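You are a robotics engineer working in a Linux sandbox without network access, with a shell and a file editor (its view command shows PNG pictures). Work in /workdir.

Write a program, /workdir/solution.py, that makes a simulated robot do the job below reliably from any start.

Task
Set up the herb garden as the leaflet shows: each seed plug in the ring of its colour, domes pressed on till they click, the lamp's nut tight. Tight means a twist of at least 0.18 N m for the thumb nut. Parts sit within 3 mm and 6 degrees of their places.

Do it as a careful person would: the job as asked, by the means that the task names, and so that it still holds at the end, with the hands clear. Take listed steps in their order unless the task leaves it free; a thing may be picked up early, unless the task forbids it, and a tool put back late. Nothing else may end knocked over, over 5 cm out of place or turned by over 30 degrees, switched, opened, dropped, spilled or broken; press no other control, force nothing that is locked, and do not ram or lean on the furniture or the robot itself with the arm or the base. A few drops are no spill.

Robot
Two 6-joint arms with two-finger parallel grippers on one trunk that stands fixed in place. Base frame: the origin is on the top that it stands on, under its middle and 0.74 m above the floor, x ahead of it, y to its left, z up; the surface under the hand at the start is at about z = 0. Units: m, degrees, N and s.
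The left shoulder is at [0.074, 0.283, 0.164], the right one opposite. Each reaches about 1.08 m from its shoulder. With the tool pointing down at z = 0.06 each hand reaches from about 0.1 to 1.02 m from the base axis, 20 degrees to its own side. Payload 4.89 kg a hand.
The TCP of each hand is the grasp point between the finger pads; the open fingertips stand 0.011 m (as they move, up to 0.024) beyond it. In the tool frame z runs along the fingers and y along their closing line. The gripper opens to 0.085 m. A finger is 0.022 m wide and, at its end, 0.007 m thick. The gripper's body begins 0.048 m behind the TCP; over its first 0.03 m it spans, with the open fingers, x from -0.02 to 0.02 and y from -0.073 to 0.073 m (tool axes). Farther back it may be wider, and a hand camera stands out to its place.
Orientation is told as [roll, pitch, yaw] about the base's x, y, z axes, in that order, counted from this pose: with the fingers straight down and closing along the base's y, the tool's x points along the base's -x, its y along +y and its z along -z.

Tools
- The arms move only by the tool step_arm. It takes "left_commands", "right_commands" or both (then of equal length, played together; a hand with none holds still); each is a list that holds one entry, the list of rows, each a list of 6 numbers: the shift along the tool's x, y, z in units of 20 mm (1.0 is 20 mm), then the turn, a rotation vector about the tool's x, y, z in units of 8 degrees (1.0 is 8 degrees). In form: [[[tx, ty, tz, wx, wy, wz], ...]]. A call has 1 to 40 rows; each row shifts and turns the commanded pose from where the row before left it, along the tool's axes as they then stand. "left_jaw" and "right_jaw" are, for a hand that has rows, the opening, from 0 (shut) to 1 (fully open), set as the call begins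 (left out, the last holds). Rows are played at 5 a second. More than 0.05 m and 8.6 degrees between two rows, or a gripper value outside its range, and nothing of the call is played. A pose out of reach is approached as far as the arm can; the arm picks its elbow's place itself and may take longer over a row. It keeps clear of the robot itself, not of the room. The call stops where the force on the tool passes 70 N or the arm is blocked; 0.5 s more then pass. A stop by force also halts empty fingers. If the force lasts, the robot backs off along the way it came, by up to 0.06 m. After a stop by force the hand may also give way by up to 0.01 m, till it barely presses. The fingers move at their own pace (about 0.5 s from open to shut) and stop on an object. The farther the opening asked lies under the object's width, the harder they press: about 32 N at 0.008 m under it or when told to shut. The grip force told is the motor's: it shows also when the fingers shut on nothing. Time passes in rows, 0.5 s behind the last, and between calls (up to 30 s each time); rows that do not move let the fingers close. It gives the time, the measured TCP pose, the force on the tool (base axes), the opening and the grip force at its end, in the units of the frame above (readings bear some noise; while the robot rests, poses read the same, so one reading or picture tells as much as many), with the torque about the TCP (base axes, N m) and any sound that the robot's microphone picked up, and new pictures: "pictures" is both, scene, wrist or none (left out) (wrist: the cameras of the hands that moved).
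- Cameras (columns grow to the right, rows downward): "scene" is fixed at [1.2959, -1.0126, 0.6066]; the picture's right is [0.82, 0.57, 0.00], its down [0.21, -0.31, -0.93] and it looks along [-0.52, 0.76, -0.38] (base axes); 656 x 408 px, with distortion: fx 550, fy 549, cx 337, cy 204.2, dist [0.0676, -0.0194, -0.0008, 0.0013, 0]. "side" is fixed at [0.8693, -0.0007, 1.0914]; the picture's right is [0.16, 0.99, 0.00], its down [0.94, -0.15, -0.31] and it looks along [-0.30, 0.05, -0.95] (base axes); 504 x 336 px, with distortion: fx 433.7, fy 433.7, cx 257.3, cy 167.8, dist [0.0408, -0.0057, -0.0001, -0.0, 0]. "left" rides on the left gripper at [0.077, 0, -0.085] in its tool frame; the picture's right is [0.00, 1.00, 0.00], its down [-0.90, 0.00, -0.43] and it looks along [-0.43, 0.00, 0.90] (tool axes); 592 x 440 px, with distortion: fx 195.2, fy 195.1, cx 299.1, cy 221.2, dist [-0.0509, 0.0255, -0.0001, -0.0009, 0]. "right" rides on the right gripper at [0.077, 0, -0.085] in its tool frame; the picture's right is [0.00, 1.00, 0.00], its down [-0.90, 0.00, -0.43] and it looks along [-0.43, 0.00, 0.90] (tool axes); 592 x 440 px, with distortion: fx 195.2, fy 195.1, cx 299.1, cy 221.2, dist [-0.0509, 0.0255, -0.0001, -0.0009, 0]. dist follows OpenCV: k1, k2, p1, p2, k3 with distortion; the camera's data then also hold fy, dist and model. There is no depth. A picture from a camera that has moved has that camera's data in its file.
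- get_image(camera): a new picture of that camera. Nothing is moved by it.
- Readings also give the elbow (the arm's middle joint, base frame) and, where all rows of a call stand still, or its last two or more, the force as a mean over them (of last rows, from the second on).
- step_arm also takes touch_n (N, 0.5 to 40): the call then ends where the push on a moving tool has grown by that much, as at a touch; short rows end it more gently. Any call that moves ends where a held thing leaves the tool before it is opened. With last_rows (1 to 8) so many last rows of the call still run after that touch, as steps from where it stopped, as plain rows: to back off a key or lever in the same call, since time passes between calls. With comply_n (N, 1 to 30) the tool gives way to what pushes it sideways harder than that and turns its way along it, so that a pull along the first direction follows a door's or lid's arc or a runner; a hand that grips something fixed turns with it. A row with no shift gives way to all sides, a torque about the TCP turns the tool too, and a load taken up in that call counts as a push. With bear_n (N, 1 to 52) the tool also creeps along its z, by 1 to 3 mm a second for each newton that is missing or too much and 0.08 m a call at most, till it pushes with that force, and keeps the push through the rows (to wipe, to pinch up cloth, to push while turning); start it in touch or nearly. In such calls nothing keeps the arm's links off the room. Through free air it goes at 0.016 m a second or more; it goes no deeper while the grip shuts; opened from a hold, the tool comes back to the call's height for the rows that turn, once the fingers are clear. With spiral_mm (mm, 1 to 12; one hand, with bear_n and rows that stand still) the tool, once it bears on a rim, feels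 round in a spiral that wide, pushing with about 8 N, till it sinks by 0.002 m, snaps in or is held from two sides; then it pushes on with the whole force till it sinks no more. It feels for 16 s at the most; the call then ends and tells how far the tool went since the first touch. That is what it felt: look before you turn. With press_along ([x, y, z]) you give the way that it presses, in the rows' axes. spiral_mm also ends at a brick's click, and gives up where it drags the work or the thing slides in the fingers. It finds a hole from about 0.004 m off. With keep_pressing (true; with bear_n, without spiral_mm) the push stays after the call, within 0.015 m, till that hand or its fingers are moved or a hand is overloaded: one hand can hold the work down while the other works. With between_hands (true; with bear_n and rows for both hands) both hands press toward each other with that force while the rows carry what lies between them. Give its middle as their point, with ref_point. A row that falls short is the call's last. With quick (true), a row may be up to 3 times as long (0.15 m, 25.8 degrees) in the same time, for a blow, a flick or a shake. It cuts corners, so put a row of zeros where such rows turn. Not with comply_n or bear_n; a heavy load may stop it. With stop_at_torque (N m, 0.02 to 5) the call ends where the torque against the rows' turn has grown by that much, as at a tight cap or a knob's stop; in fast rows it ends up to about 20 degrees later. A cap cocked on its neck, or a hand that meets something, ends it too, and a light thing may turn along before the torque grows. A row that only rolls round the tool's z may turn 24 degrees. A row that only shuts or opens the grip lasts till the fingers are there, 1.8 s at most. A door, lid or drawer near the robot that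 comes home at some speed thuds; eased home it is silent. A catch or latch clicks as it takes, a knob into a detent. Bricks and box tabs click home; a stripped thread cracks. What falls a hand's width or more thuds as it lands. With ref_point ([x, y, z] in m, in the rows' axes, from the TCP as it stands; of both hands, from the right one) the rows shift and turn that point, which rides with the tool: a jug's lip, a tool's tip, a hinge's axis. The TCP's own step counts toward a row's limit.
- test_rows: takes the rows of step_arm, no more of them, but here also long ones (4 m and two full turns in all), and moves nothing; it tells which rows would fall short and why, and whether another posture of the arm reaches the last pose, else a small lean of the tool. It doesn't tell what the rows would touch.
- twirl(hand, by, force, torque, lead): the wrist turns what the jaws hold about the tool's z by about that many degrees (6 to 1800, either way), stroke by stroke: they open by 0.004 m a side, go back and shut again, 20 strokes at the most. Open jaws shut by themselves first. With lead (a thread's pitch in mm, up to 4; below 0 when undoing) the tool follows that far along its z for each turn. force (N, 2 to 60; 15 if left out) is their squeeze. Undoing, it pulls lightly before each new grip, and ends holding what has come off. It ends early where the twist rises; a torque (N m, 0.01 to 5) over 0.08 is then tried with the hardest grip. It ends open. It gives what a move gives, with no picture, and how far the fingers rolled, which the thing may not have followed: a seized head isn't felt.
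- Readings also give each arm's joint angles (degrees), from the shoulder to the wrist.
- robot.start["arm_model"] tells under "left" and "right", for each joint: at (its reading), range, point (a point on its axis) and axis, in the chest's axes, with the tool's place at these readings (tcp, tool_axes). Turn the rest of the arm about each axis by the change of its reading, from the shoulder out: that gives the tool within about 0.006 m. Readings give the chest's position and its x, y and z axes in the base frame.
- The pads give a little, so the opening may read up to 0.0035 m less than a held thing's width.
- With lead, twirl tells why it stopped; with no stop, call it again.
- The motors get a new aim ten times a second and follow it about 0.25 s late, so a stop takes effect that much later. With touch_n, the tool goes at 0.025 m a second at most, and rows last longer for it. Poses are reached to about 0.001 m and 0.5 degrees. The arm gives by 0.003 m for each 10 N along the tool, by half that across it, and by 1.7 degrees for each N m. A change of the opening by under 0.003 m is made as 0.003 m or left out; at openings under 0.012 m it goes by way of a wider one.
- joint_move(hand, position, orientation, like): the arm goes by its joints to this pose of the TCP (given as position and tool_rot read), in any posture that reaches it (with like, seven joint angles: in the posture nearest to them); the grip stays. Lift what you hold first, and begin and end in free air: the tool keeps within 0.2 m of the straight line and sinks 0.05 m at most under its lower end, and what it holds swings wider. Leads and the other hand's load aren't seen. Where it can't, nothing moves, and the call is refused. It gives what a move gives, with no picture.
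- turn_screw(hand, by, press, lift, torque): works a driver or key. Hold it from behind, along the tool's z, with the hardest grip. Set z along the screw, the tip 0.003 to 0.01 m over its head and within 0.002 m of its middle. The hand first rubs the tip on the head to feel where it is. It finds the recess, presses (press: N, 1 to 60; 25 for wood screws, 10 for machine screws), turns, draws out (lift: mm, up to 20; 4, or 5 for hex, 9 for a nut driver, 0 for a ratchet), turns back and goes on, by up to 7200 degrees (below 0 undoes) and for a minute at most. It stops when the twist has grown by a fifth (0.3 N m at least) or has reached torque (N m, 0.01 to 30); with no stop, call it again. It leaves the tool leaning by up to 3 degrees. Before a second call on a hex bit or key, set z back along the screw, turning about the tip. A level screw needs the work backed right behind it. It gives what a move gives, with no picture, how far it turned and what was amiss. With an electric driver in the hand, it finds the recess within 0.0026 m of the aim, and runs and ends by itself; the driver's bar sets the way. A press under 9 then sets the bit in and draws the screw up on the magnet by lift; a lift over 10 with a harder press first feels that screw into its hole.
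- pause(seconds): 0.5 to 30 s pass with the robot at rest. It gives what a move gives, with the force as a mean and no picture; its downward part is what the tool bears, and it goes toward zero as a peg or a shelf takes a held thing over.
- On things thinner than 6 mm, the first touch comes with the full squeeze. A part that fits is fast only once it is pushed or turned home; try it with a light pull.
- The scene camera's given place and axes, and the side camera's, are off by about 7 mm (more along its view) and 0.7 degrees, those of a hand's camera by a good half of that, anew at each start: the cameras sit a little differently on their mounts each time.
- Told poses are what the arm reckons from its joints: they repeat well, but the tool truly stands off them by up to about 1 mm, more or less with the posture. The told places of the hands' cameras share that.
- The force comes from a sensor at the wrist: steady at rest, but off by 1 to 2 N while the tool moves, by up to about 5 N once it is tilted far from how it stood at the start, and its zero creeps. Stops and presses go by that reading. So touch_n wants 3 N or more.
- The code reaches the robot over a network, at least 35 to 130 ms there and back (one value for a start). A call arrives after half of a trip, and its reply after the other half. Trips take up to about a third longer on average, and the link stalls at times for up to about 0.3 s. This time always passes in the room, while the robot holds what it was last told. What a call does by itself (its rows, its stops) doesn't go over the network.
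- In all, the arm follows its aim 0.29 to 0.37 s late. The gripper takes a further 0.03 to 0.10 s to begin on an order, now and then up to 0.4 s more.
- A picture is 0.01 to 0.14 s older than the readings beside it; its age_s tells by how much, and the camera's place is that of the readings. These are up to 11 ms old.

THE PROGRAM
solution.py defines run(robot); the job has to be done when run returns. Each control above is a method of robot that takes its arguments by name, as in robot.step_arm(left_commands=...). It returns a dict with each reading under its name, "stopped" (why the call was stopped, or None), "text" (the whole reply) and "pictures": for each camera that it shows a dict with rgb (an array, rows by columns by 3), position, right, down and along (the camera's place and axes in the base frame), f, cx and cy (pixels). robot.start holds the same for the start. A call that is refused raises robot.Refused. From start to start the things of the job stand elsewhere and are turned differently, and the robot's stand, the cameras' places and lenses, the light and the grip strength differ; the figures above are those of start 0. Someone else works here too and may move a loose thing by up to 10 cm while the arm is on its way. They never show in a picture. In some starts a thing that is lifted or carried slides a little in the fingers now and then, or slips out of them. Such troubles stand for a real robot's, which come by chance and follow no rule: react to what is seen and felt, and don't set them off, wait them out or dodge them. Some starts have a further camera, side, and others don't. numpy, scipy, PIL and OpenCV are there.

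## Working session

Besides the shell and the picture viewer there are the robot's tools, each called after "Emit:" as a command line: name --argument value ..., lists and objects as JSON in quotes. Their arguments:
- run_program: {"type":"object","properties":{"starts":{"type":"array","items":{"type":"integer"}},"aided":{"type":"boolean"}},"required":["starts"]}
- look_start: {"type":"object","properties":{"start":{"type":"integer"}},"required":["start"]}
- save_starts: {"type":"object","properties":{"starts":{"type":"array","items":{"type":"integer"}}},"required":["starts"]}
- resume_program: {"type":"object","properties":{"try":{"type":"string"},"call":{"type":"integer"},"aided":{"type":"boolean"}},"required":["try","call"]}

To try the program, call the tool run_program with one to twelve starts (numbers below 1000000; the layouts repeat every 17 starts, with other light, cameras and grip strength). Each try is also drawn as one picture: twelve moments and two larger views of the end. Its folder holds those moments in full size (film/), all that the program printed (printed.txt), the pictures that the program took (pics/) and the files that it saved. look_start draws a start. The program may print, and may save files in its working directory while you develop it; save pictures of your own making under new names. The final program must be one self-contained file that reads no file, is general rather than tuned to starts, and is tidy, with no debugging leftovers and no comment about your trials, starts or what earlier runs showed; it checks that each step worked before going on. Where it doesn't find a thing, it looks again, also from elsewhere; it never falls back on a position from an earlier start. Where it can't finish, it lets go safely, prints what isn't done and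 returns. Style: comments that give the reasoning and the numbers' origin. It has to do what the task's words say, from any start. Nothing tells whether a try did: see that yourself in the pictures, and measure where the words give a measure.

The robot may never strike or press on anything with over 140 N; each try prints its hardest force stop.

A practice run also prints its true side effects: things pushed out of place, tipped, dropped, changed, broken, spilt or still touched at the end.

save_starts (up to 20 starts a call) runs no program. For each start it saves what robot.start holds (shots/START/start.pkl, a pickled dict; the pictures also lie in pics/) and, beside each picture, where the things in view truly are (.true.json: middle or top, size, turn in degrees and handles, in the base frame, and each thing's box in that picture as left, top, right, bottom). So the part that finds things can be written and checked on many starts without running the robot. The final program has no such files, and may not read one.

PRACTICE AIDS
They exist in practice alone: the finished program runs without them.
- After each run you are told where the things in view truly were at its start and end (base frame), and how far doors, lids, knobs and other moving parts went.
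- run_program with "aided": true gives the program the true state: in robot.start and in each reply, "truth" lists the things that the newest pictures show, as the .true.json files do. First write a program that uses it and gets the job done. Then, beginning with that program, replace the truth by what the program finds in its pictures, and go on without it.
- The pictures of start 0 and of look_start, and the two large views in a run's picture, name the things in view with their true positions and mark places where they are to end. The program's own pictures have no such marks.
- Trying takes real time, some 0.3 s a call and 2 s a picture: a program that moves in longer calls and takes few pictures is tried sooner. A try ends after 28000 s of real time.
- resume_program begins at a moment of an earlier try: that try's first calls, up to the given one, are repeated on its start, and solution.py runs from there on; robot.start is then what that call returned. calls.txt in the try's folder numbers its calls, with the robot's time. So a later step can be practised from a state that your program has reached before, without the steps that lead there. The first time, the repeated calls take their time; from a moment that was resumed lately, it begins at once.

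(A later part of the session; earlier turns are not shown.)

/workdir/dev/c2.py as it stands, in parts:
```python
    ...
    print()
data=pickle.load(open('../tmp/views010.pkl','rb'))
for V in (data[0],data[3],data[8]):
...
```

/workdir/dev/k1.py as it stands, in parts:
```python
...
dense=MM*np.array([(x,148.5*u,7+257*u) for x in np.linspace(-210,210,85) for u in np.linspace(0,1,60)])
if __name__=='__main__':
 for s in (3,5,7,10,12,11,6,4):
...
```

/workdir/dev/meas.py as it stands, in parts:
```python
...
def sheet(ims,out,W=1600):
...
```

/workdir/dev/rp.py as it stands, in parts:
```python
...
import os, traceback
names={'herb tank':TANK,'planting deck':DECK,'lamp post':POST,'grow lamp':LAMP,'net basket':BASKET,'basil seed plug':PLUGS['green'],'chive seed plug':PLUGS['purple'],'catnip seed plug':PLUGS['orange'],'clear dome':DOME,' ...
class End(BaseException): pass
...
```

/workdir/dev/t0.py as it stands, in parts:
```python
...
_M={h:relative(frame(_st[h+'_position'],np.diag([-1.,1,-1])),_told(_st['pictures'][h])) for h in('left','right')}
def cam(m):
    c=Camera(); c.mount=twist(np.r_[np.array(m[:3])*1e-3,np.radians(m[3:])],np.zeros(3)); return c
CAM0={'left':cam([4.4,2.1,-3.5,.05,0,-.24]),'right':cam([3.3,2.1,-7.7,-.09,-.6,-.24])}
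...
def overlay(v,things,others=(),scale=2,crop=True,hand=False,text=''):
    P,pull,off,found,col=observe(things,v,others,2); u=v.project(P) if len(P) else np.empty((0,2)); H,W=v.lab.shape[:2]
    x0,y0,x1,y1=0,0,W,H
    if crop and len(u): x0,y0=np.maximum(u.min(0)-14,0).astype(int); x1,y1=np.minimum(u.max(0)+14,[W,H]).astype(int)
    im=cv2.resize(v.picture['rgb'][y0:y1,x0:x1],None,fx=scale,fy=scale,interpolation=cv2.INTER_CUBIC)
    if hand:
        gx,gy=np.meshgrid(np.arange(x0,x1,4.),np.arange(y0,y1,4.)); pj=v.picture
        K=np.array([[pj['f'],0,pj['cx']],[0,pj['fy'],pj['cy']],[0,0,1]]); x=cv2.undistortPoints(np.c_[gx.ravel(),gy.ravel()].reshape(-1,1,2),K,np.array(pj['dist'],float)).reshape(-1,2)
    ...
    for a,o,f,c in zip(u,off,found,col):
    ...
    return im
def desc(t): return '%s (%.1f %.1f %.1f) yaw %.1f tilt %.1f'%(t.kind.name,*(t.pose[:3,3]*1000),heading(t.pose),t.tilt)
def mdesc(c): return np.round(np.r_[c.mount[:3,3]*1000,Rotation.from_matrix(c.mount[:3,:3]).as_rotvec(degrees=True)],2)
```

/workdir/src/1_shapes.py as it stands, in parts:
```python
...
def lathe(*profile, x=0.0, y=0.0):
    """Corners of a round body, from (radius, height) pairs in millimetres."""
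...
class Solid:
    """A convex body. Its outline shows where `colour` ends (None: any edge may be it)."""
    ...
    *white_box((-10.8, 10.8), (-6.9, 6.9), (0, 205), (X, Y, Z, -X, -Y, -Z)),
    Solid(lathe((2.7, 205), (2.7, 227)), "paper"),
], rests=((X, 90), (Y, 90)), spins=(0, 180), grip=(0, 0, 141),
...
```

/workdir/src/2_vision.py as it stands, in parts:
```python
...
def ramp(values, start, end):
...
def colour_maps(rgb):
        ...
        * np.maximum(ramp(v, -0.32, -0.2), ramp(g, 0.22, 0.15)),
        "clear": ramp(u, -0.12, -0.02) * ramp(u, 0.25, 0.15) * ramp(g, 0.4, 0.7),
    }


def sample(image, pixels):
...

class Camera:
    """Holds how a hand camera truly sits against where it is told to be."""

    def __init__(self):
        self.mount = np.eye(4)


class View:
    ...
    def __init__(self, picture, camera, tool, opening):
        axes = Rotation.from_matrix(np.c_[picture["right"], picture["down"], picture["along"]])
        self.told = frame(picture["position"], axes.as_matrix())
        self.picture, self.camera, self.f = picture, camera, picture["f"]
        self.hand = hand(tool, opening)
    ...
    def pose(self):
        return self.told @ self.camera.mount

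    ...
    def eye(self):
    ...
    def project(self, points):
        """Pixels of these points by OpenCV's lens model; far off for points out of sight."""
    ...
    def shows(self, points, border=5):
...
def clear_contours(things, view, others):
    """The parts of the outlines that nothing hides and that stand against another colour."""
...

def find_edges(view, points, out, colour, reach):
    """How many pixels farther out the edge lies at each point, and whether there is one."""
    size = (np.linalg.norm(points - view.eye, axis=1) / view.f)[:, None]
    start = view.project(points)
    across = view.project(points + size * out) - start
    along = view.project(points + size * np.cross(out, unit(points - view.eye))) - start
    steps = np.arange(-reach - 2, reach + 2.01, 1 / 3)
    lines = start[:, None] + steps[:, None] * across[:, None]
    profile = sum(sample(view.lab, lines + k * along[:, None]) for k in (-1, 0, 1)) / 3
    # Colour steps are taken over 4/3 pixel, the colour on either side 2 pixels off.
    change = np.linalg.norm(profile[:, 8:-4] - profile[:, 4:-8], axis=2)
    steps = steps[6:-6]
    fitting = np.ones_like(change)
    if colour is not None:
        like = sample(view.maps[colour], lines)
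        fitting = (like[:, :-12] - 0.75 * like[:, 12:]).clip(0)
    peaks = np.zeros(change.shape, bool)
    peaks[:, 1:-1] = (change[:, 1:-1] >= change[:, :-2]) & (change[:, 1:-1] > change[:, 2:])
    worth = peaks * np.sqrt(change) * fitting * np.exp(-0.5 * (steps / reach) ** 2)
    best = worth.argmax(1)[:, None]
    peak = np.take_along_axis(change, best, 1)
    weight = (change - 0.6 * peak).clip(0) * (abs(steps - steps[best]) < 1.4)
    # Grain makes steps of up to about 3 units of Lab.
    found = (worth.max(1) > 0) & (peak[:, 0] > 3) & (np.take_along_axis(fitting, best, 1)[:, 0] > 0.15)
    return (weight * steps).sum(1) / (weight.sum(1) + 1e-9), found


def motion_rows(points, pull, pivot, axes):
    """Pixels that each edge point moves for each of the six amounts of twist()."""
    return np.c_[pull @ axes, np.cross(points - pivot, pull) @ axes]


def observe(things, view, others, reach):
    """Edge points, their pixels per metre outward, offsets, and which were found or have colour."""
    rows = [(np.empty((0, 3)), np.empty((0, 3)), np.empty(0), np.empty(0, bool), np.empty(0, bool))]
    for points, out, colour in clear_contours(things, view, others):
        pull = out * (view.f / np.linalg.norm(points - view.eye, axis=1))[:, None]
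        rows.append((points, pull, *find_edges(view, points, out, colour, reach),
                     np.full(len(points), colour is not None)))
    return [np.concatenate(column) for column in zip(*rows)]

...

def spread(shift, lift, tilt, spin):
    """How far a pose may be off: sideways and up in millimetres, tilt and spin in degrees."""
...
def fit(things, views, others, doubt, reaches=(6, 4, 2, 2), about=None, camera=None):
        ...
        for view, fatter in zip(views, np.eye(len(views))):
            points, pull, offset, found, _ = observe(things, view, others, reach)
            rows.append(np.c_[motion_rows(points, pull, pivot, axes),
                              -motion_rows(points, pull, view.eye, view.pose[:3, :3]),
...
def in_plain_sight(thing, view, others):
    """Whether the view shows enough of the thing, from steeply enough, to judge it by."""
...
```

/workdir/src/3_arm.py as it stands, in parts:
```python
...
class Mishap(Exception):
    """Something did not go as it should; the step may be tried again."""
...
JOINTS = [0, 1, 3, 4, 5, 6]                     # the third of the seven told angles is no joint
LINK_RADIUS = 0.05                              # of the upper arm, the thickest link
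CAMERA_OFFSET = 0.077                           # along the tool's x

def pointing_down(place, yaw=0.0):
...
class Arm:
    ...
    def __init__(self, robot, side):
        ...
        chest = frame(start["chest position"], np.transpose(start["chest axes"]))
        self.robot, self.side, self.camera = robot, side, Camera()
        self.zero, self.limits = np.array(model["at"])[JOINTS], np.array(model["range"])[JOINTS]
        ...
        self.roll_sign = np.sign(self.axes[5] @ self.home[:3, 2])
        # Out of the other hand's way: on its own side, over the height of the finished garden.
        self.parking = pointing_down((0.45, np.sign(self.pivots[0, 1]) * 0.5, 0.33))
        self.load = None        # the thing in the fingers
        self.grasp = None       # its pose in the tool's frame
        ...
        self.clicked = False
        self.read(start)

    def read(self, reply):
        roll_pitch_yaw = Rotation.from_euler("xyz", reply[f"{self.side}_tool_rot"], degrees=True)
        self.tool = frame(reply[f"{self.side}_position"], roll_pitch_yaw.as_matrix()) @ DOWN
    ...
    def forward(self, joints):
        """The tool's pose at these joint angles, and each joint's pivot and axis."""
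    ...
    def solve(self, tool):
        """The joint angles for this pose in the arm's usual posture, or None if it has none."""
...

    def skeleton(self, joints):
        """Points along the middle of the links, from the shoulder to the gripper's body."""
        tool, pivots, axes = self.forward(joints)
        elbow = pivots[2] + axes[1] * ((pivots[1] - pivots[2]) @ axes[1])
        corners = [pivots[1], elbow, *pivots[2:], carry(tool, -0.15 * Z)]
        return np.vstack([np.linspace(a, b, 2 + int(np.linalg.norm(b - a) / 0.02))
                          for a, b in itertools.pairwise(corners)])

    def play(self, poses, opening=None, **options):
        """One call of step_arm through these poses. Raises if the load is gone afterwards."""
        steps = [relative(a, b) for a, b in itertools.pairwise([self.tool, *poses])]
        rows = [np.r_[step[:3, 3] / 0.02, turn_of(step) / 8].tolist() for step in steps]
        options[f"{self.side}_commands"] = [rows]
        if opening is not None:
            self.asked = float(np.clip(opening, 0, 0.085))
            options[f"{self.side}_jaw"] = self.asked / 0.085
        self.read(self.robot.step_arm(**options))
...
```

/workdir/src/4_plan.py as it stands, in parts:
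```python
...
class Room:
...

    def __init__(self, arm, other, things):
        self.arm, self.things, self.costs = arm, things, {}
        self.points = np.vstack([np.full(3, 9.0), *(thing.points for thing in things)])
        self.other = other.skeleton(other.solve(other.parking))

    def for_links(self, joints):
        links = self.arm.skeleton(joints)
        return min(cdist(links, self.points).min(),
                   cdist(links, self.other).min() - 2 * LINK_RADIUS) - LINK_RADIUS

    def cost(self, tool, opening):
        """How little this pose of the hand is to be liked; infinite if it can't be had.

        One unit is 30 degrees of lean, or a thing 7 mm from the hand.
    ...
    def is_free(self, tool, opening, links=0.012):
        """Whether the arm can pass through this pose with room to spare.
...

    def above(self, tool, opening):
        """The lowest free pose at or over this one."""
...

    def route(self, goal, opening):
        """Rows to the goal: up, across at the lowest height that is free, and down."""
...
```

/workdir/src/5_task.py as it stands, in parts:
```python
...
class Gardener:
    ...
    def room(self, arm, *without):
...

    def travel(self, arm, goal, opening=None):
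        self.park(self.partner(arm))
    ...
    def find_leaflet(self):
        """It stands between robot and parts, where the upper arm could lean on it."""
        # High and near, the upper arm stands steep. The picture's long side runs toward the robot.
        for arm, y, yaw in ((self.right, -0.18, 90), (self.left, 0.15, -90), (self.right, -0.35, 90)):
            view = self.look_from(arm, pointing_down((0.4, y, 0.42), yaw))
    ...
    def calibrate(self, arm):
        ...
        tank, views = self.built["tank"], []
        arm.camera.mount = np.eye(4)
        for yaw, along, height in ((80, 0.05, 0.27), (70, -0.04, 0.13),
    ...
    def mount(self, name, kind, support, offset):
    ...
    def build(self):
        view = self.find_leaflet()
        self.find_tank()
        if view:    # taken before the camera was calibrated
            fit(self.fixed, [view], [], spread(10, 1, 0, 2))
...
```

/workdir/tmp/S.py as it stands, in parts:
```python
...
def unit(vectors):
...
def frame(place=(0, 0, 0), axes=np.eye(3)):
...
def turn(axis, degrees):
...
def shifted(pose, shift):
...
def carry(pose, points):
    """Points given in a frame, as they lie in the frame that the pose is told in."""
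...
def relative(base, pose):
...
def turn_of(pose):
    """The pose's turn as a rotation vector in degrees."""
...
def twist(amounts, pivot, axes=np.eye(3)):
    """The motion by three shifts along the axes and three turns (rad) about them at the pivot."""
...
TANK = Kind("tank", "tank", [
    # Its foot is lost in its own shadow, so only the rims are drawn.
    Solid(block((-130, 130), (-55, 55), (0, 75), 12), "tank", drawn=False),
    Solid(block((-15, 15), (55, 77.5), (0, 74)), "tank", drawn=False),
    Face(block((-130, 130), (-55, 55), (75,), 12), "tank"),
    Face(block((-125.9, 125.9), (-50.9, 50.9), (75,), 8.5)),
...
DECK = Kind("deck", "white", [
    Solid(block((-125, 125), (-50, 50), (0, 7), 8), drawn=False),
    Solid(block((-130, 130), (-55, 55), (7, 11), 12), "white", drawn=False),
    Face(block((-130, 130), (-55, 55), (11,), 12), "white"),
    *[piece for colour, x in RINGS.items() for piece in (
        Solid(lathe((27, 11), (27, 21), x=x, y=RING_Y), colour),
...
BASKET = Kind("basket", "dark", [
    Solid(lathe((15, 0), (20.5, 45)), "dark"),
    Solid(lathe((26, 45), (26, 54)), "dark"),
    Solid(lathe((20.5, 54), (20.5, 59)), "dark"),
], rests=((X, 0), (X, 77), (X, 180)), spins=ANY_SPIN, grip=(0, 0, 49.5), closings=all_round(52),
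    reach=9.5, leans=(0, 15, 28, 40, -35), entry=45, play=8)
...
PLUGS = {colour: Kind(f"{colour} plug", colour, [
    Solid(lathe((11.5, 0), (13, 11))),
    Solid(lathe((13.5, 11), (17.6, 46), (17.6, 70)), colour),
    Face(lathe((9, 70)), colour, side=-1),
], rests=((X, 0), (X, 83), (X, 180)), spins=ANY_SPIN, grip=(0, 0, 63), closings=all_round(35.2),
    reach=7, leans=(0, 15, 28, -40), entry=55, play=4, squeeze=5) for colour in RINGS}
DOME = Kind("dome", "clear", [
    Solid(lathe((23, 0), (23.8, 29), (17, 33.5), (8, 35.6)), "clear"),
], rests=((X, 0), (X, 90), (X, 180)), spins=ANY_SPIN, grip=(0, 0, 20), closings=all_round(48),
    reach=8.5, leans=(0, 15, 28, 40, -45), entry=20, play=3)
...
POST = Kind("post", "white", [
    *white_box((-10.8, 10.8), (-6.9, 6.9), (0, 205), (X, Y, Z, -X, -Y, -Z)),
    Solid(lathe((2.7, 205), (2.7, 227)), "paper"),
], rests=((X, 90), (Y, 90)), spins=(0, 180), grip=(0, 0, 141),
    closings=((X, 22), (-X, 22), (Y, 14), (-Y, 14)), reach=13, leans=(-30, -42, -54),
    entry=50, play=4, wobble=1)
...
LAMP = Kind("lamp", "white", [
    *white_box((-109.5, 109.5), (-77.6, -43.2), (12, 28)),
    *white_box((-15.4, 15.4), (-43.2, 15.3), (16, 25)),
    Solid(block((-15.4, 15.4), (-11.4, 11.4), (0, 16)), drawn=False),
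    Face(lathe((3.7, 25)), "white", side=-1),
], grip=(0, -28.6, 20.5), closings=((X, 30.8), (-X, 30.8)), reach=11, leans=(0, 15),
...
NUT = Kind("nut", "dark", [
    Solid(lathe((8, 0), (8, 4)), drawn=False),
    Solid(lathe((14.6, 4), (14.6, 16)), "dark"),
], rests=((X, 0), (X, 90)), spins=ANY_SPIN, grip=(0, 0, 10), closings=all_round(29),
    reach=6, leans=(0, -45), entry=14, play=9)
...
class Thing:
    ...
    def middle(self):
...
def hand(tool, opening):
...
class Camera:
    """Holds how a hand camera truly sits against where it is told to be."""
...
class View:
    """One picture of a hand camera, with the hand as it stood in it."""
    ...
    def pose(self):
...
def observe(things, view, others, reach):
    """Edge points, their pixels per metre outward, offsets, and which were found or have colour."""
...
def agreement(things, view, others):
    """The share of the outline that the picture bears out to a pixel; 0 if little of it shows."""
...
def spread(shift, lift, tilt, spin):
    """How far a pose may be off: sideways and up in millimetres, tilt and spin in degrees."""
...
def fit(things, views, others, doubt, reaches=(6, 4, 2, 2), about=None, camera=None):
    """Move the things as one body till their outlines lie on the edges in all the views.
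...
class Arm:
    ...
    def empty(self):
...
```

```bash
cd /workdir/dev && cat > c3.py <<'E'
from t0 import *
from t0 import _told
np.set_printoptions(suppress=True,linewidth=200)
a=np.radians(25.5)
nom=frame((.077,0,-.085),np.c_[(0,1,0),(-np.cos(a),0,-np.sin(a)),(-np.sin(a),0,np.cos(a))])
data=pickle.load(open('../tmp/views010.pkl','rb'))
def calviews(V,h):
    L=[v for v in V if v['h']==h]
    for i in range(len(L)-3):
        if np.allclose([v['tool'][2,3] for v in L[i:i+4]],[.27,.13,.13,.27],atol=.02) and L[i+3]['n']-L[i]['n']<9: best=L[i:i+4]
    return best
def truetank(v):
    t=[t for t in v['truth'] if t['name']=='herb tank'][0]; th=Thing(TANK,turn(Z,t['yaw'])); th.pose[:3,3]=np.r_[np.array(t['centre'][:2])-th.middle[:2],0]; return th
if __name__=='__main__':
  for w in (0,1,-1,2):
    res=[];errs=[];ag=[];M=[]
    for V in data:
        for h in('right','left'):
            L=calviews(V,h); c=Camera(); views=[View(v['p'],c,v['tool'],v['w']) for v in L]
            for vw,v in zip(views,L):
                d=relative(vw.told,v['tool']@nom); vw.told=vw.told@twist(np.r_[d[:3,3],np.radians(turn_of(d))]*w,np.zeros(3))
            T=truetank(L[-1]); t=replace(T)
            ag.append(fit([t],views,[],spread(15,0,0,3),(12,7,4,2,2),camera=c))
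            errs.append((t.middle-T.middle)[:2]*1000); M.append(mdesc(c))
            for vw in views:
                u=replace(t); fit([u],[vw],[],spread(3,0,0,1),(3,2,2)); res.append((u.middle-t.middle)[:2]*1000)
    res=np.array(res).reshape(-1,4,2); errs=np.array(errs)
    print('w',w,'agree',np.round(np.mean(ag),3),'rms per view',np.round(np.sqrt((res**2).mean((0,2))),2),'mean',np.round(res.mean(0).ravel(),2),'err vs truth mean',errs.mean(0).round(2),'sd',errs.std(0).round(2),'R-L sd',(errs[::2]-errs[1::2]).std(0).round(2)); print('   mount mean',np.mean(M,0).round(2),'sd',np.std(M,0).round(2))
E
time python3 c3.py
```

```text
w 0 agree 0.703 rms per view [0.19 0.12 0.13 0.26] mean [ 0.1  -0.08 -0.07  0.04 -0.03 -0.03  0.04 -0.01] err vs truth mean [ 0.38 -0.11] sd [0.63 0.76] R-L sd [0.72 0.81]
   mount mean [ 0.17  0.55  0.19 -0.08 -0.04  0.08] sd [1.98 1.84 4.09 0.28 0.32 0.31]
w 1 agree 0.697 rms per view [0.15 0.14 0.13 0.39] mean [ 0.05 -0.05 -0.06  0.03  0.02 -0.02 -0.05  0.09] err vs truth mean [ 0.06 -0.13] sd [0.28 0.38] R-L sd [0.38 0.39]
   mount mean [ 0.07  0.41  0.54 -0.09 -0.01  0.05] sd [1.98 1.65 4.14 0.29 0.29 0.27]
w -1 agree 0.685 rms per view [0.32 0.16 0.24 0.33] mean [ 0.14 -0.08 -0.07  0.05 -0.08 -0.07  0.16 -0.09] err vs truth mean [ 0.71 -0.05] sd [1.19 1.3 ] R-L sd [1.15 1.45]
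   mount mean [ 0.24  0.75 -0.2  -0.08 -0.05  0.11] sd [2.06 2.06 4.06 0.28 0.35 0.39]
w 2 agree 0.701 rms per view [0.28 0.16 0.18 0.44] mean [ 0.01  0.06 -0.04  0.02  0.05 -0.07 -0.16  0.14] err vs truth mean [-0.23 -0.1 ] sd [0.65 0.59] R-L sd [0.48 0.83]
   mount mean [-0.02  0.33  0.91 -0.1   0.03 -0.03] sd [2.07 1.51 4.19 0.29 0.3  0.37]
real	0m21.716s
user	0m22.028s
sys	0m0.291s
```

```bash
cd /workdir/dev && cat > c4.py <<'E'
from c3 import *
for V in data:
    for h in('right','left'):
        L=calviews(V,h); c=Camera(); views=[View(v['p'],c,v['tool'],v['w']) for v in L]
        for vw,v in zip(views,L): vw.told=v['tool']@nom
        T=truetank(L[-1]); t=replace(T)
        a=fit([t],views,[],spread(15,0,0,3),(12,7,4,2,2),camera=c); out=[]
        for vw in views:
            u=replace(t); s0=agreement([u],vw,[]); s1=fit([u],[vw],[],spread(3,0,0,1),(3,2,2)); o=observe([u],vw,[],2); out.append('%s %.2f>%.2f fat%.2f'%(((u.middle-t.middle)[:2]*1000).round(1),s0,s1,np.median(o[2][o[3]&o[4]])))
        print(L[0]['s'],h[0],' | '.join(out))
E
python3 c4.py
```

```text
1 r [ 0.1 -0. ] 0.96>0.96 fat-0.18 | [ 0.1 -0.1] 0.85>0.83 fat-0.30 | [ 0.1 -0.1] 0.75>0.74 fat-0.28 | [-0.3  0.1] 0.78>0.80 fat-0.57
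1 l [-0.1  0. ] 0.87>0.90 fat-0.43 | [-0.   0.1] 0.90>0.93 fat-0.08 | [-0.1 -0.7] 0.84>0.69 fat-0.17 | [-0.2 -0.3] 0.77>0.77 fat-0.36
2 r [0.1 0.1] 0.78>0.78 fat-0.55 | [-0.1 -0.1] 0.84>0.85 fat-0.06 | [ 0.1 -0. ] 0.88>0.91 fat-0.18 | [-0.1  0.2] 0.76>0.76 fat-0.49
2 l [ 0.2 -0.2] 0.80>0.78 fat-0.37 | [-0.4 -0. ] 0.88>0.83 fat-0.08 | [0. 0.] 0.76>0.79 fat-0.34 | [-0.1 -0.1] 0.62>0.65 fat-0.50
3 r [ 0.  -0.2] 0.94>0.95 fat-0.17 | [-0.1  0.3] 0.71>0.82 fat-0.48 | [-0.  0.] 0.70>0.70 fat-0.49 | [0. 0.] 0.95>0.95 fat-0.25
3 l [ 0.  -0.4] 0.95>0.95 fat-0.18 | [-0.1  0.5] 0.75>0.89 fat-0.43 | [-0.   0.1] 0.64>0.63 fat-0.66 | [ 0.  -0.1] 0.92>0.92 fat-0.21
4 r [0.1 0.2] 0.95>0.94 fat-0.26 | [-0. -0.] 0.95>0.94 fat-0.23 | [ 0. -0.] 0.82>0.81 fat-0.47 | [-0.1  0.1] 0.70>0.69 fat-0.40
4 l [ 0.1 -0.1] 0.89>0.91 fat-0.17 | [-0.  0.] 0.90>0.90 fat-0.04 | [0.1 0.1] 0.56>0.57 fat-0.74 | [-0.1 -0.2] 0.50>0.50 fat-0.09
5 r [ 0.1 -0.1] 0.89>0.87 fat-0.35 | [-0.1  0. ] 0.87>0.87 fat-0.51 | [0. 0.] 0.82>0.83 fat-0.37 | [-0.  -0.1] 0.87>0.90 fat-0.44
5 l [-0.1 -0. ] 0.90>0.89 fat-0.35 | [0.1 0. ] 0.82>0.82 fat-0.58 | [0.  0.1] 0.77>0.78 fat-0.27 | [-0.4  2.2] 0.61>0.80 fat-0.48
6 r [-0.1 -0.3] 0.97>0.98 fat-0.37 | [0. 0.] 0.89>0.89 fat-0.33 | [-0.1  0. ] 0.87>0.87 fat-0.12 | [ 0.3 -0.1] 0.80>0.80 fat-0.42
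6 l [-0. -0.] 0.96>0.96 fat-0.37 | [0. 0.] 0.87>0.87 fat-0.29 | [-0.1 -0.1] 0.71>0.73 fat-0.47 | [0.2 0.2] 0.69>0.74 fat-0.67
7 r [0. 0.] 0.91>0.91 fat-0.36 | [-0.1  0. ] 0.86>0.84 fat-0.44 | [-0.1 -0.1] 0.74>0.74 fat-0.50 | [ 0.2 -0. ] 0.91>0.93 fat-0.52
7 l [ 0.2 -0. ] 0.90>0.91 fat-0.31 | [-0.2  0. ] 0.83>0.79 fat-0.52 | [-0.1 -0. ] 0.67>0.68 fat-0.49 | [ 0.3 -0. ] 0.71>0.70 fat-0.40
8 r [ 0.  -0.1] 0.97>0.97 fat-0.17 | [0. 0.] 0.94>0.94 fat-0.15 | [0.1 0. ] 0.89>0.90 fat-0.50 | [-0.3 -0.1] 0.83>0.82 fat-0.39
8 l [ 0.1 -0. ] 0.98>0.98 fat-0.17 | [-0. -0.] 0.91>0.91 fat-0.22 | [0.1 0. ] 0.86>0.85 fat-0.52 | [-0.3  0.9] 0.60>0.65 fat-0.69
9 r [-0.2 -0. ] 0.89>0.86 fat-0.42 | [0.2 0. ] 0.80>0.79 fat-0.23 | [0.1 0.1] 0.82>0.79 fat-0.32 | [-0.2 -0. ] 0.82>0.82 fat-0.55
9 l [-0.1 -0.3] 0.90>0.90 fat-0.26 | [0.  0.1] 0.88>0.88 fat-0.43 | [0.1 0.1] 0.69>0.70 fat-0.26 | [-0.3 -0.4] 0.50>0.53 fat-0.50
10 r [0.1 0.1] 0.87>0.85 fat-0.25 | [-0.1 -0.3] 0.88>0.84 fat-0.27 | [ 0.1 -0. ] 0.84>0.86 fat-0.40 | [-0.2  0. ] 0.76>0.77 fat-0.34
10 l [ 0.3 -0. ] 0.90>0.92 fat-0.32 | [-0.2  0. ] 0.92>0.91 fat-0.37 | [0.1 0. ] 0.84>0.83 fat-0.38 | [-0.1  0. ] 0.57>0.57 fat-0.61
11 r [0.1 0. ] 0.94>0.94 fat-0.20 | [-0.  0.] 0.87>0.88 fat-0.41 | [0. 0.] 0.81>0.81 fat-0.45 | [ 0.  -0.1] 0.82>0.80 fat-0.28
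11 l [-0.  -0.3] 0.98>0.97 fat-0.36 | [0.  0.1] 0.88>0.89 fat-0.25 | [-0.   0.1] 0.61>0.66 fat-0.54 | [ 0.1 -0.5] 0.73>0.65 fat-0.48
12 r [ 0.  -0.1] 0.80>0.78 fat-0.42 | [0. 0.] 0.85>0.85 fat-0.43 | [ 0. -0.] 0.76>0.73 fat-0.29 | [ 0. -0.] 0.94>0.96 fat-0.35
12 l [0.2 0.4] 0.91>0.93 fat-0.26 | [-0.2 -0.2] 0.76>0.80 fat-0.60 | [-0.  -0.2] 0.74>0.76 fat-0.28 | [0.1 0.4] 0.86>0.86 fat-0.30
```

```bash
cd /workdir && python3 - <<'E'
import re
p='src/2_vision.py'; s=open(p).read()
s=s.replace('''class Camera:
    """Holds how a hand camera truly sits against where it is told to be."""

    def __init__(self):
        self.mount = np.eye(4)
''','''class Camera:
    """How a hand camera sits on its tool: as told at the start, and as calibrated."""

    def __init__(self, picture, tool):
        axes = Rotation.from_matrix(np.c_[picture["right"], picture["down"], picture["along"]])
        self.told = self.mount = relative(tool, frame(picture["position"], axes.as_matrix()))
''')
s=s.replace('''        axes = Rotation.from_matrix(np.c_[picture["right"], picture["down"], picture["along"]])
        self.told = frame(picture["position"], axes.as_matrix())
        self.picture, self.camera''','''        self.picture, self.camera''')
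s=s.replace("return self.told @ self.camera.mount","return self.hand.pose @ self.camera.mount")
open(p,'w').write(s)
p='src/3_arm.py'; s=open(p).read()
s=s.replace("self.robot, self.side, self.camera = robot, side, Camera()","self.robot, self.side = robot, side")
s=s.replace('''        # Out of the other hand's way: on its own side, over the height of the finished garden.
        self.parking = pointing_down((0.45, np.sign(self.pivots[0, 1]) * 0.5, 0.33))
''','''        self.outward = np.sign(self.pivots[0, 1]) * Y
''')
s=s.replace('''        self.read(start)
''','''        self.read(start)
        self.parking = self.tool
        self.camera = Camera(start["pictures"][side], self.tool)
''')
s=s.replace('''LINK_RADIUS = 0.05                              # of the upper arm, the thickest link
''','')
s=s[:s.index("    def skeleton(")]+'''    def skeleton(self, joints):
        """The arm as a chain of balls, from the shoulder to the gripper's body: centres and radii.

        The upper arm stands beside the base, on its inner side, and the housing
        of the shoulder farther still: it swings forward when the arm swings out.
        """
        tool, pivots, axes = self.forward(joints)
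        elbow = pivots[2] + axes[1] * ((pivots[1] - pivots[2]) @ axes[1])
        housing = pivots[1] + 0.05 * unit(pivots[1] - pivots[0])
        corners = [housing, pivots[1], elbow, *pivots[2:], carry(tool, -0.15 * Z)]
        links = [np.linspace(a, b, 2 + int(np.linalg.norm(b - a) / 0.02))
                 for a, b in itertools.pairwise(corners)]
        centres = np.vstack(links)
        return centres, np.where(np.arange(len(centres)) < len(links[0]), 0.07, 0.052)

'''+s[s.index("    def play("):]
open(p,'w').write(s)
p='src/4_plan.py'; s=open(p).read()
s=s[:s.index("    def __init__(self, arm, other, things):")]+'''    def __init__(self, arm, other, things):
        self.arm, self.costs = arm, {}
        self.things = [*things, hand(other.parking, 0.085)]
        points = np.vstack([thing.points for thing in self.things])
        centres, radii = other.skeleton(other.solve(other.parking))
        self.centres, self.radii = np.vstack([points, centres]), np.r_[np.zeros(len(points)), radii]

    def for_links(self, joints):
        """How much room the arm's links have."""
        centres, radii = self.arm.skeleton(joints)
        return (cdist(centres, self.centres) - radii[:, None] - self.radii).min()

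'''+s[s.index("    def cost("):]
s=s[:s.index("    def above(")]+'''    def near(self, tool, opening):
        """The free pose nearest to this one: higher, or where the arm need not swing out so far."""
        ways = itertools.product(np.arange(0, 0.35, 0.015), np.arange(0, 0.26, 0.025))
        for up, inward in sorted(ways, key=lambda way: way[0] + 1.5 * way[1]):
            pose = shifted(tool, up * Z - inward * self.arm.outward)
            if self.is_free(pose, opening):
                return pose
        raise Mishap(f"the {self.arm.side} arm can't get there")

'''+s[s.index("    def route("):]
open(p,'w').write(s)
p='src/5_task.py'; s=open(p).read()
s=s.replace(".above(",".near(")
s=s.replace("arm.camera.mount = np.eye(4)","arm.camera.mount = arm.camera.told")
s=s.replace("(self.right, -0.35, 90))","(self.right, -0.05, 90))")
s=s.replace('''    def travel(self''','''    def choose_parking(self):
        """Drawn back, over the garden's height and as far to its own side as the leaflet allows."""
        for arm in (self.right, self.left):
            arm.parking = self.room(arm).near(pointing_down((0.35, 0, 0.38) + 0.45 * arm.outward), 0.085)

    def travel(self''')
s=s.replace('''        view = self.find_leaflet()
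''','''        view = self.find_leaflet()
        self.choose_parking()
''')
open(p,'w').write(s)
E
cd dev; python3 - <<'E'
s=open('t0.py').read()
s=s.replace('''def cam(m):
    c=Camera(); c.mount=twist(np.r_[np.array(m[:3])*1e-3,np.radians(m[3:])],np.zeros(3)); return c''','''_a=np.radians(25.5)
NOM=frame((.077,0,-.085),np.c_[(0,1,0),(-np.cos(_a),0,-np.sin(_a)),(-np.sin(_a),0,np.cos(_a))])
def cam(m=(0,)*6):
    c=Camera.__new__(Camera); c.told=NOM; c.mount=NOM@twist(np.r_[np.array(m[:3])*1e-3,np.radians(m[3:])],np.zeros(3)); return c''')
s=s.replace("def mdesc(c): return np.round(np.r_[c.mount[:3,3]*1000,Rotation.from_matrix(c.mount[:3,:3]).as_rotvec(degrees=True)],2)","def mdesc(c): m=relative(NOM,c.mount); return np.round(np.r_[m[:3,3]*1000,turn_of(m)],2)\nnp.set_printoptions(suppress=True,linewidth=200)")
open('t0.py','w').write(s)
E
cat > v10.py <<'E'
"""views of a recorded run with calibrated cameras and true things"""
from t0 import *
import os
names={'herb tank':TANK,'planting deck':DECK,'lamp post':POST,'grow lamp':LAMP,'net basket':BASKET,'basil seed plug':PLUGS['green'],'chive seed plug':PLUGS['purple'],'catnip seed plug':PLUGS['orange'],'clear dome':DOME,'thumb nut':NUT}
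data=pickle.load(open('../tmp/views010.pkl','rb'))
def true_thing(t):
    k=names[t['name']]
    th=Thing(k,turn(Z,t['yaw']) if k is not POST else turn(Z,t["yaw"])@turn(X,90))
    if k is POST and th.pose[1,2]<0: th.pose=turn(Z,180)@th.pose
    th.pose[:3,3]=np.r_[np.array(t['centre'][:2])-th.middle[:2],t['foot_top_z'][0]-th.foot]; return th
def calviews(V,h):
    L=[v for v in V if v['h']==h]
    for i in range(len(L)-3):
        if np.allclose([v['tool'][2,3] for v in L[i:i+4]],[.27,.13,.13,.27],atol=.02) and L[i+3]['n']-L[i]['n']<9: best=L[i:i+4]
    return best
def mounts():
    if os.path.exists('../tmp/mounts010.pkl'): return pickle.load(open('../tmp/mounts010.pkl','rb'))
    M={}
    for V in data:
        for h in('right','left'):
            L=calviews(V,h); c=cam(); t=true_thing([t for t in L[-1]['truth'] if t['name']=='herb tank'][0])
            fit([t],[View(v['p'],c,v['tool'],v['w']) for v in L],[],spread(15,0,0,3),(12,7,4,2,2),camera=c); M[V[0]['s'],h]=mdesc(c)
    pickle.dump(M,open('../tmp/mounts010.pkl','wb')); return M
M=mounts()
def load(v):
    w=View(v['p'],cam(M[v['s'],v['h']]),v['tool'],v['w']); w.name='%d/%d'%(v['s'],v['n'])
    return w,[true_thing(t) for t in v['truth'] if t['name'] in names]
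E
cat > s1.py <<'E'
from v10 import *
tiles=[]
for V in data:
    for v in [v for v in V if v['h']=='left' and abs(v['tool'][2,3]-.22)<.01][-3:]:
        w,T=load(v); P=[t for t in T if t.kind is POST]
        if not P: continue
        p=P[0]; fit([p],[w],[t for t in T if t is not p],spread(3,1,.5,1))
        u=w.project(carry(p.pose,np.array([0,0,.214]))).astype(int)
        im=w.picture['rgb'][u[1]-14:u[1]+14,u[0]-20:u[0]+20]
        px=sample(cv2.GaussianBlur(w.picture['rgb'].astype(np.float32),(0,0),.7),w.project(carry(p.pose,np.array([[[0,0,z] for z in(.212,.217,.222)],[[.008,0,z] for z in(.212,.217,.222)]])))).mean(1)
        q=px[0]/px[1]
        print(w.name,px.round().astype(int).tolist(),'du %.2f dv %.2f g %.2f'%(np.log(q[1]/q[0]),np.log(q[2]/q[1]),q[1]))
        tiles.append(cv2.resize(im,None,fx=5,fy=5,interpolation=cv2.INTER_CUBIC))
sheet(tiles,'../tmp/a.png',1830)
E
python3 s1.py
```

```text
1/32 [[159, 149, 130], [206, 170, 119]] du 0.12 dv 0.22 g 0.88
1/34 [[118, 104, 86], [145, 112, 72]] du 0.12 dv 0.26 g 0.92
1/36 [[132, 122, 109], [85, 65, 39]] du 0.20 dv 0.40 g 1.89
2/32 [[183, 177, 166], [220, 185, 136]] du 0.14 dv 0.24 g 0.96
2/34 [[133, 118, 98], [191, 153, 101]] du 0.10 dv 0.24 g 0.77
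2/36 [[100, 89, 74], [135, 105, 66]] du 0.12 dv 0.28 g 0.84
3/30 [[204, 198, 184], [237, 198, 141]] du 0.15 dv 0.27 g 1.00
3/32 [[146, 126, 100], [192, 153, 98]] du 0.08 dv 0.21 g 0.83
3/34 [[133, 115, 92], [119, 91, 55]] du 0.13 dv 0.27 g 1.26
4/52 [[208, 188, 168], [239, 189, 132]] du 0.13 dv 0.25 g 0.99
4/54 [[159, 135, 109], [204, 156, 100]] du 0.10 dv 0.23 g 0.86
4/56 [[140, 121, 101], [159, 118, 73]] du 0.15 dv 0.31 g 1.03
5/30 [[138, 125, 111], [169, 136, 95]] du 0.12 dv 0.24 g 0.92
5/32 [[129, 111, 89], [155, 121, 78]] du 0.09 dv 0.21 g 0.91
5/34 [[109, 95, 79], [127, 97, 61]] du 0.13 dv 0.28 g 0.98
6/32 [[185, 173, 159], [207, 165, 118]] du 0.16 dv 0.25 g 1.05
6/34 [[119, 103, 85], [177, 137, 90]] du 0.11 dv 0.23 g 0.75
6/36 [[139, 127, 114], [187, 146, 95]] du 0.15 dv 0.33 g 0.86
7/32 [[177, 166, 150], [204, 166, 116]] du 0.14 dv 0.26 g 1.00
7/34 [[111, 97, 81], [125, 95, 59]] du 0.15 dv 0.30 g 1.03
7/36 [[130, 120, 107], [76, 57, 34]] du 0.21 dv 0.41 g 2.12
8/32 [[142, 135, 126], [180, 151, 111]] du 0.14 dv 0.23 g 0.90
8/34 [[101, 90, 76], [124, 98, 64]] du 0.12 dv 0.26 g 0.92
8/36 [[108, 98, 87], [94, 74, 48]] du 0.16 dv 0.31 g 1.34
9/52 [[159, 156, 144], [189, 161, 120]] du 0.14 dv 0.22 g 0.97
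9/54 [[171, 158, 138], [195, 162, 110]] du 0.11 dv 0.25 g 0.98
9/56 [[144, 132, 115], [192, 159, 108]] du 0.11 dv 0.24 g 0.83
10/36 [[190, 180, 165], [217, 180, 129]] du 0.13 dv 0.25 g 1.00
10/38 [[126, 111, 91], [154, 121, 78]] du 0.11 dv 0.24 g 0.92
10/40 [[130, 119, 105], [96, 74, 45]] du 0.18 dv 0.37 g 1.62
11/32 [[166, 152, 134], [206, 167, 121]] du 0.12 dv 0.19 g 0.91
11/34 [[139, 120, 97], [185, 146, 97]] du 0.09 dv 0.20 g 0.82
11/36 [[105, 91, 76], [173, 136, 90]] du 0.10 dv 0.23 g 0.67
12/25 [[195, 187, 175], [242, 208, 159]] du 0.11 dv 0.20 g 0.90
12/27 [[127, 112, 94], [198, 162, 113]] du 0.08 dv 0.18 g 0.69
12/29 [[121, 109, 93], [211, 175, 122]] du 0.08 dv 0.21 g 0.62
```

View /workdir/tmp/a.png

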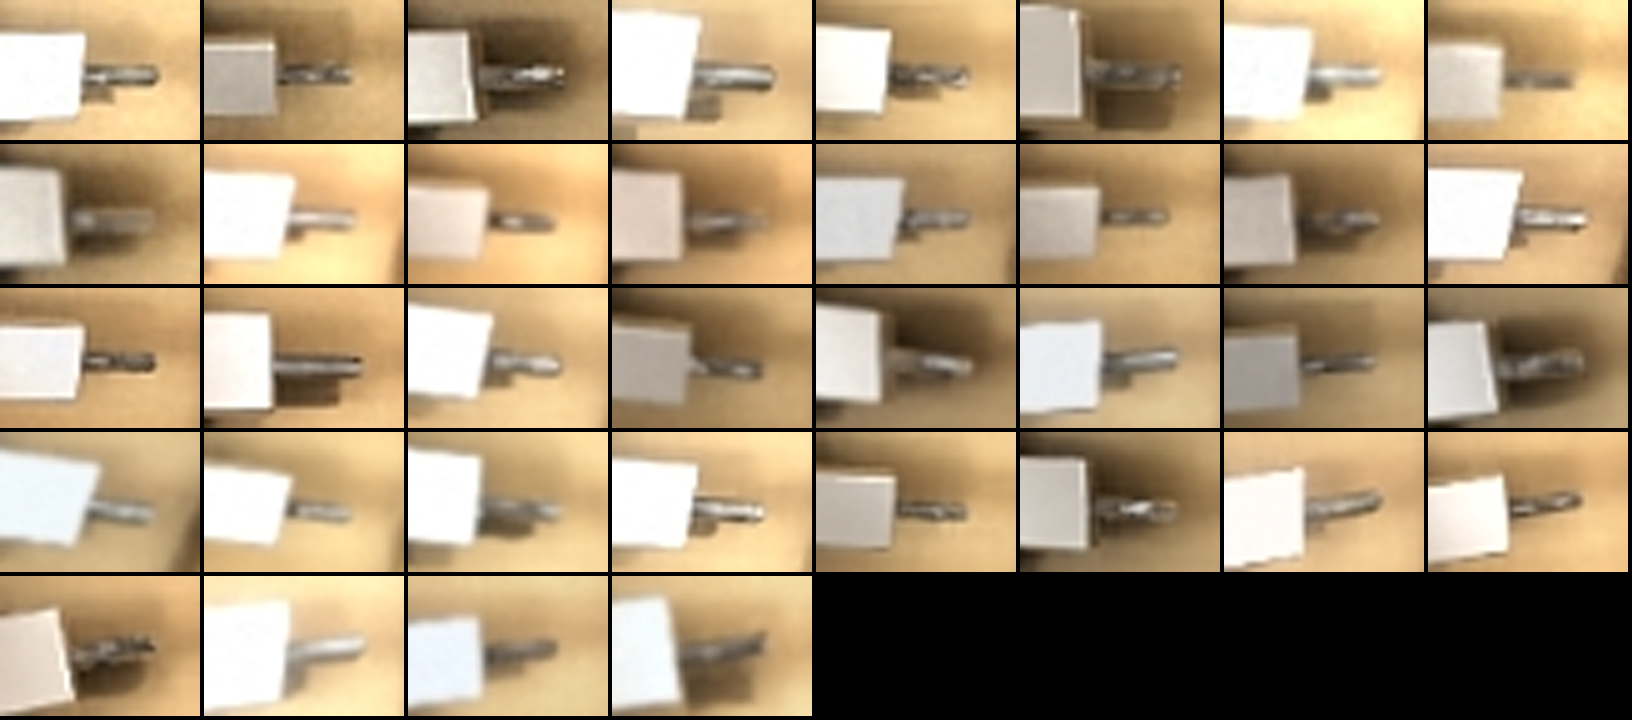

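```bash
cd /workdir && python3 - <<'E'
p='src/2_vision.py'; s=open(p).read()
s=s.replace('''        "clear": ramp(u''','''        "metal": ramp(v, -0.26, -0.15) * ramp(u, 0.15, 0.05),
        "clear": ramp(u''')
s=s[:s.index("def find_edges(")]+'''def find_edges(view, points, out, colour, reach):
    """How many pixels farther out the edge lies at each point, and how much it is to be believed.

    1 is an edge where the colour ends, 0.5 a clear one whose colour is lost to glare or shade.
    """
    size = (np.linalg.norm(points - view.eye, axis=1) / view.f)[:, None]
    start = view.project(points)
    across = view.project(points + size * out) - start
    along = view.project(points + size * np.cross(out, unit(points - view.eye))) - start
    steps = np.arange(-reach - 2, reach + 2.01, 1 / 3)
    lines = start[:, None] + steps[:, None] * across[:, None]
    profile = sum(sample(view.lab, lines + k * along[:, None]) for k in (-1, 0, 1)) / 3
    # Colour steps are taken over 4/3 pixel, the colour on either side 2 pixels off.
    change = np.linalg.norm(profile[:, 8:-4] - profile[:, 4:-8], axis=2)
    steps = steps[6:-6]
    fitting = np.ones_like(change)
    if colour is not None:
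        like = sample(view.maps[colour], lines)
        fitting = (like[:, :-12] - 0.75 * like[:, 12:]).clip(0.01)
    peaks = np.zeros(change.shape, bool)
    peaks[:, 1:-1] = (change[:, 1:-1] >= change[:, :-2]) & (change[:, 1:-1] > change[:, 2:])
    worth = peaks * np.sqrt(change) * fitting * np.exp(-0.5 * (steps / reach) ** 2)
    best = np.arange(len(points)), worth.argmax(1)
    weight = (change - 0.6 * change[best][:, None]).clip(0) * (abs(steps - steps[best[1], None]) < 1.4)
    # Grain makes steps of up to about 3 units of Lab.
    belief = np.where(fitting[best] > 0.15, change[best] > 3, 0.5 * (change[best] > 6)) * peaks[best]
    return (weight * steps).sum(1) / (weight.sum(1) + 1e-9), belief


def motion_rows(points, pull, pivot, axes):
    """Pixels that each edge point moves for each of the six amounts of twist()."""
    return np.c_[pull @ axes, np.cross(points - pivot, pull) @ axes]


def observe(things, view, others, reach):
    """Edge points, their pixels per metre outward, their offsets, and the belief in each."""
    rows = [(np.empty((0, 3)), np.empty((0, 3)), np.empty(0), np.empty(0))]
    for points, out, colour in clear_contours(things, view, others):
        pull = out * (view.f / np.linalg.norm(points - view.eye, axis=1))[:, None]
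        rows.append((points, pull, *find_edges(view, points, out, colour, reach)))
    return [np.concatenate(column) for column in zip(*rows)]


def agreement(things, view, others):
    """The share of the outline that the picture bears out to a pixel; 0 if little of it shows.

    A piece counts by the root of its length, since it is the small ones, such as
    stud and socket, that tell which way round a thing is. Any edge at all says less than a colour's.
    """
    borne_out = total = 0
    for points, out, colour in clear_contours(things, view, others):
        offsets, belief = find_edges(view, points, out, colour, 2)
        weight = np.sqrt(len(points)) * (1 if colour else 0.3)
        borne_out += weight * (belief * ramp(abs(offsets), 1.5, 0.9)).mean()
        total += weight
    return borne_out / max(total, 4)


'''+s[s.index("def spread("):]
s=s.replace('''            points, pull, offset, found, _ = observe(things, view, others, reach)
''','''            points, pull, offset, belief = observe(things, view, others, reach)
            found = belief == 1
''')
open(p,'w').write(s)
p='src/1_shapes.py'; s=open(p).read()
s=s.replace('''Solid(lathe((2.7, 205), (2.7, 227)), "paper")''','''Solid(lathe((2.7, 205), (2.7, 227)), "metal")''')
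open(p,'w').write(s)
p='dev/t0.py'; s=open(p).read()
s=s.replace("P,pull,off,found,col=observe(things,v,others,2);","P,pull,off,found=observe(things,v,others,2); col=found==1;")
open(p,'w').write(s)
E
cd dev; cat > s2.py <<'E'
from v10 import *
import collections
R=collections.defaultdict(list)
for V in data:
    for v in V:
        w,T=load(v)
        for p in T:
            O=[t for t in T if t is not p]
            if not in_plain_sight(p,w,O): continue
            q=replace(p); a=fit([q],[w],O,spread(3,2,1,3)); R[p.kind.name].append((a,w.name))
            if p.kind in(POST,TANK):
                f=Thing(p.kind,p.pose@(frame((0,0,.205))@turn(Y,180) if p.kind is POST else turn(Z,180))); b=fit([f],[w],O,spread(3,2,1,3)); R[p.kind.name+' margin'].append((a-b,w.name))
            f=Thing(p.kind,shifted(p.pose,(.03,.035,0))); b=fit([f],[w],O,spread(3,2,1,3)); R[p.kind.name+' moved'].append((-b,w.name))
for k in sorted(R):
    L=sorted(R[k]); print('%-20s n%3d med %.2f  worst'%(k,len(L),np.median([x[0] for x in L])),' '.join('%.2f(%s)'%x for x in L[:6]))
E
time python3 s2.py
```

```text
basket               n169 med 0.91  worst 0.63(5/27) 0.63(8/27) 0.65(1/25) 0.66(1/27) 0.66(9/45) 0.68(9/47)
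basket moved         n169 med -0.18  worst -0.41(10/31) -0.40(8/22) -0.37(4/45) -0.36(11/22) -0.34(8/25) -0.33(8/13)
deck                 n 45 med 0.85  worst 0.70(12/23) 0.73(5/22) 0.74(7/22) 0.74(3/22) 0.75(12/13) 0.76(9/42)
deck moved           n 45 med -0.21  worst -0.30(1/22) -0.26(6/13) -0.26(8/22) -0.25(2/22) -0.25(11/13) -0.24(7/25)
dome                 n192 med 0.96  worst 0.73(12/17) 0.74(11/29) 0.75(12/7) 0.76(8/29) 0.77(5/16) 0.78(7/29)
dome moved           n192 med -0.09  worst -0.36(4/3) -0.33(4/7) -0.27(7/22) -0.26(3/18) -0.24(7/13) -0.23(4/3)
green plug           n 61 med 0.99  worst 0.86(10/3) 0.86(8/3) 0.87(4/3) 0.88(11/3) 0.88(12/3) 0.89(2/3)
green plug moved     n 61 med -0.10  worst -0.25(8/3) -0.21(10/11) -0.20(10/3) -0.19(2/3) -0.18(4/5) -0.17(4/25)
lamp                 n 50 med 1.00  worst 0.83(5/3) 0.84(6/3) 0.86(4/7) 0.87(1/3) 0.88(2/3) 0.88(3/3)
lamp moved           n 50 med -0.03  worst -0.18(11/3) -0.18(8/3) -0.18(12/3) -0.16(11/34) -0.16(8/16) -0.15(12/5)
nut                  n 44 med 1.00  worst 0.49(4/3) 0.53(3/3) 0.57(12/3) 0.57(8/5) 0.61(1/3) 0.61(10/3)
nut moved            n 44 med -0.08  worst -0.21(11/36) -0.18(12/29) -0.18(8/3) -0.15(8/36) -0.15(8/32) -0.15(1/34)
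orange plug          n 74 med 0.97  worst 0.58(9/36) 0.67(12/29) 0.78(12/17) 0.87(9/3) 0.87(11/3) 0.87(6/3)
orange plug moved    n 74 med -0.13  worst -0.41(9/3) -0.40(6/3) -0.39(11/3) -0.32(9/27) -0.31(8/7) -0.30(1/7)
post                 n 82 med 0.96  worst 0.84(9/3) 0.86(11/3) 0.89(8/3) 0.89(2/3) 0.90(12/5) 0.90(11/5)
post margin          n 82 med 0.22  worst 0.10(8/34) 0.10(3/32) 0.11(10/38) 0.11(12/29) 0.13(7/34) 0.13(3/34)
post moved           n 82 med -0.09  worst -0.40(6/7) -0.33(4/3) -0.31(6/3) -0.30(9/3) -0.30(9/16) -0.30(5/3)
purple plug          n 98 med 0.98  worst 0.56(6/3) 0.71(11/3) 0.87(2/25) 0.88(7/3) 0.92(7/25) 0.92(8/34)
purple plug moved    n 98 med -0.15  worst -0.40(2/3) -0.35(2/25) -0.34(9/3) -0.29(10/22) -0.29(7/16) -0.28(6/13)
tank                 n153 med 0.90  worst 0.60(4/20) 0.61(4/22) 0.63(4/31) 0.66(4/11) 0.66(8/20) 0.67(11/22)
tank margin          n153 med 0.20  worst -0.06(4/22) -0.06(3/20) -0.02(4/31) -0.02(6/27) -0.01(10/5) 0.00(10/38)
tank moved           n153 med -0.16  worst -0.47(11/3) -0.39(9/3) -0.35(2/9) -0.33(4/5) -0.31(1/27) -0.31(10/33)
real	0m50.654s
user	0m50.718s
sys	0m0.332s
```

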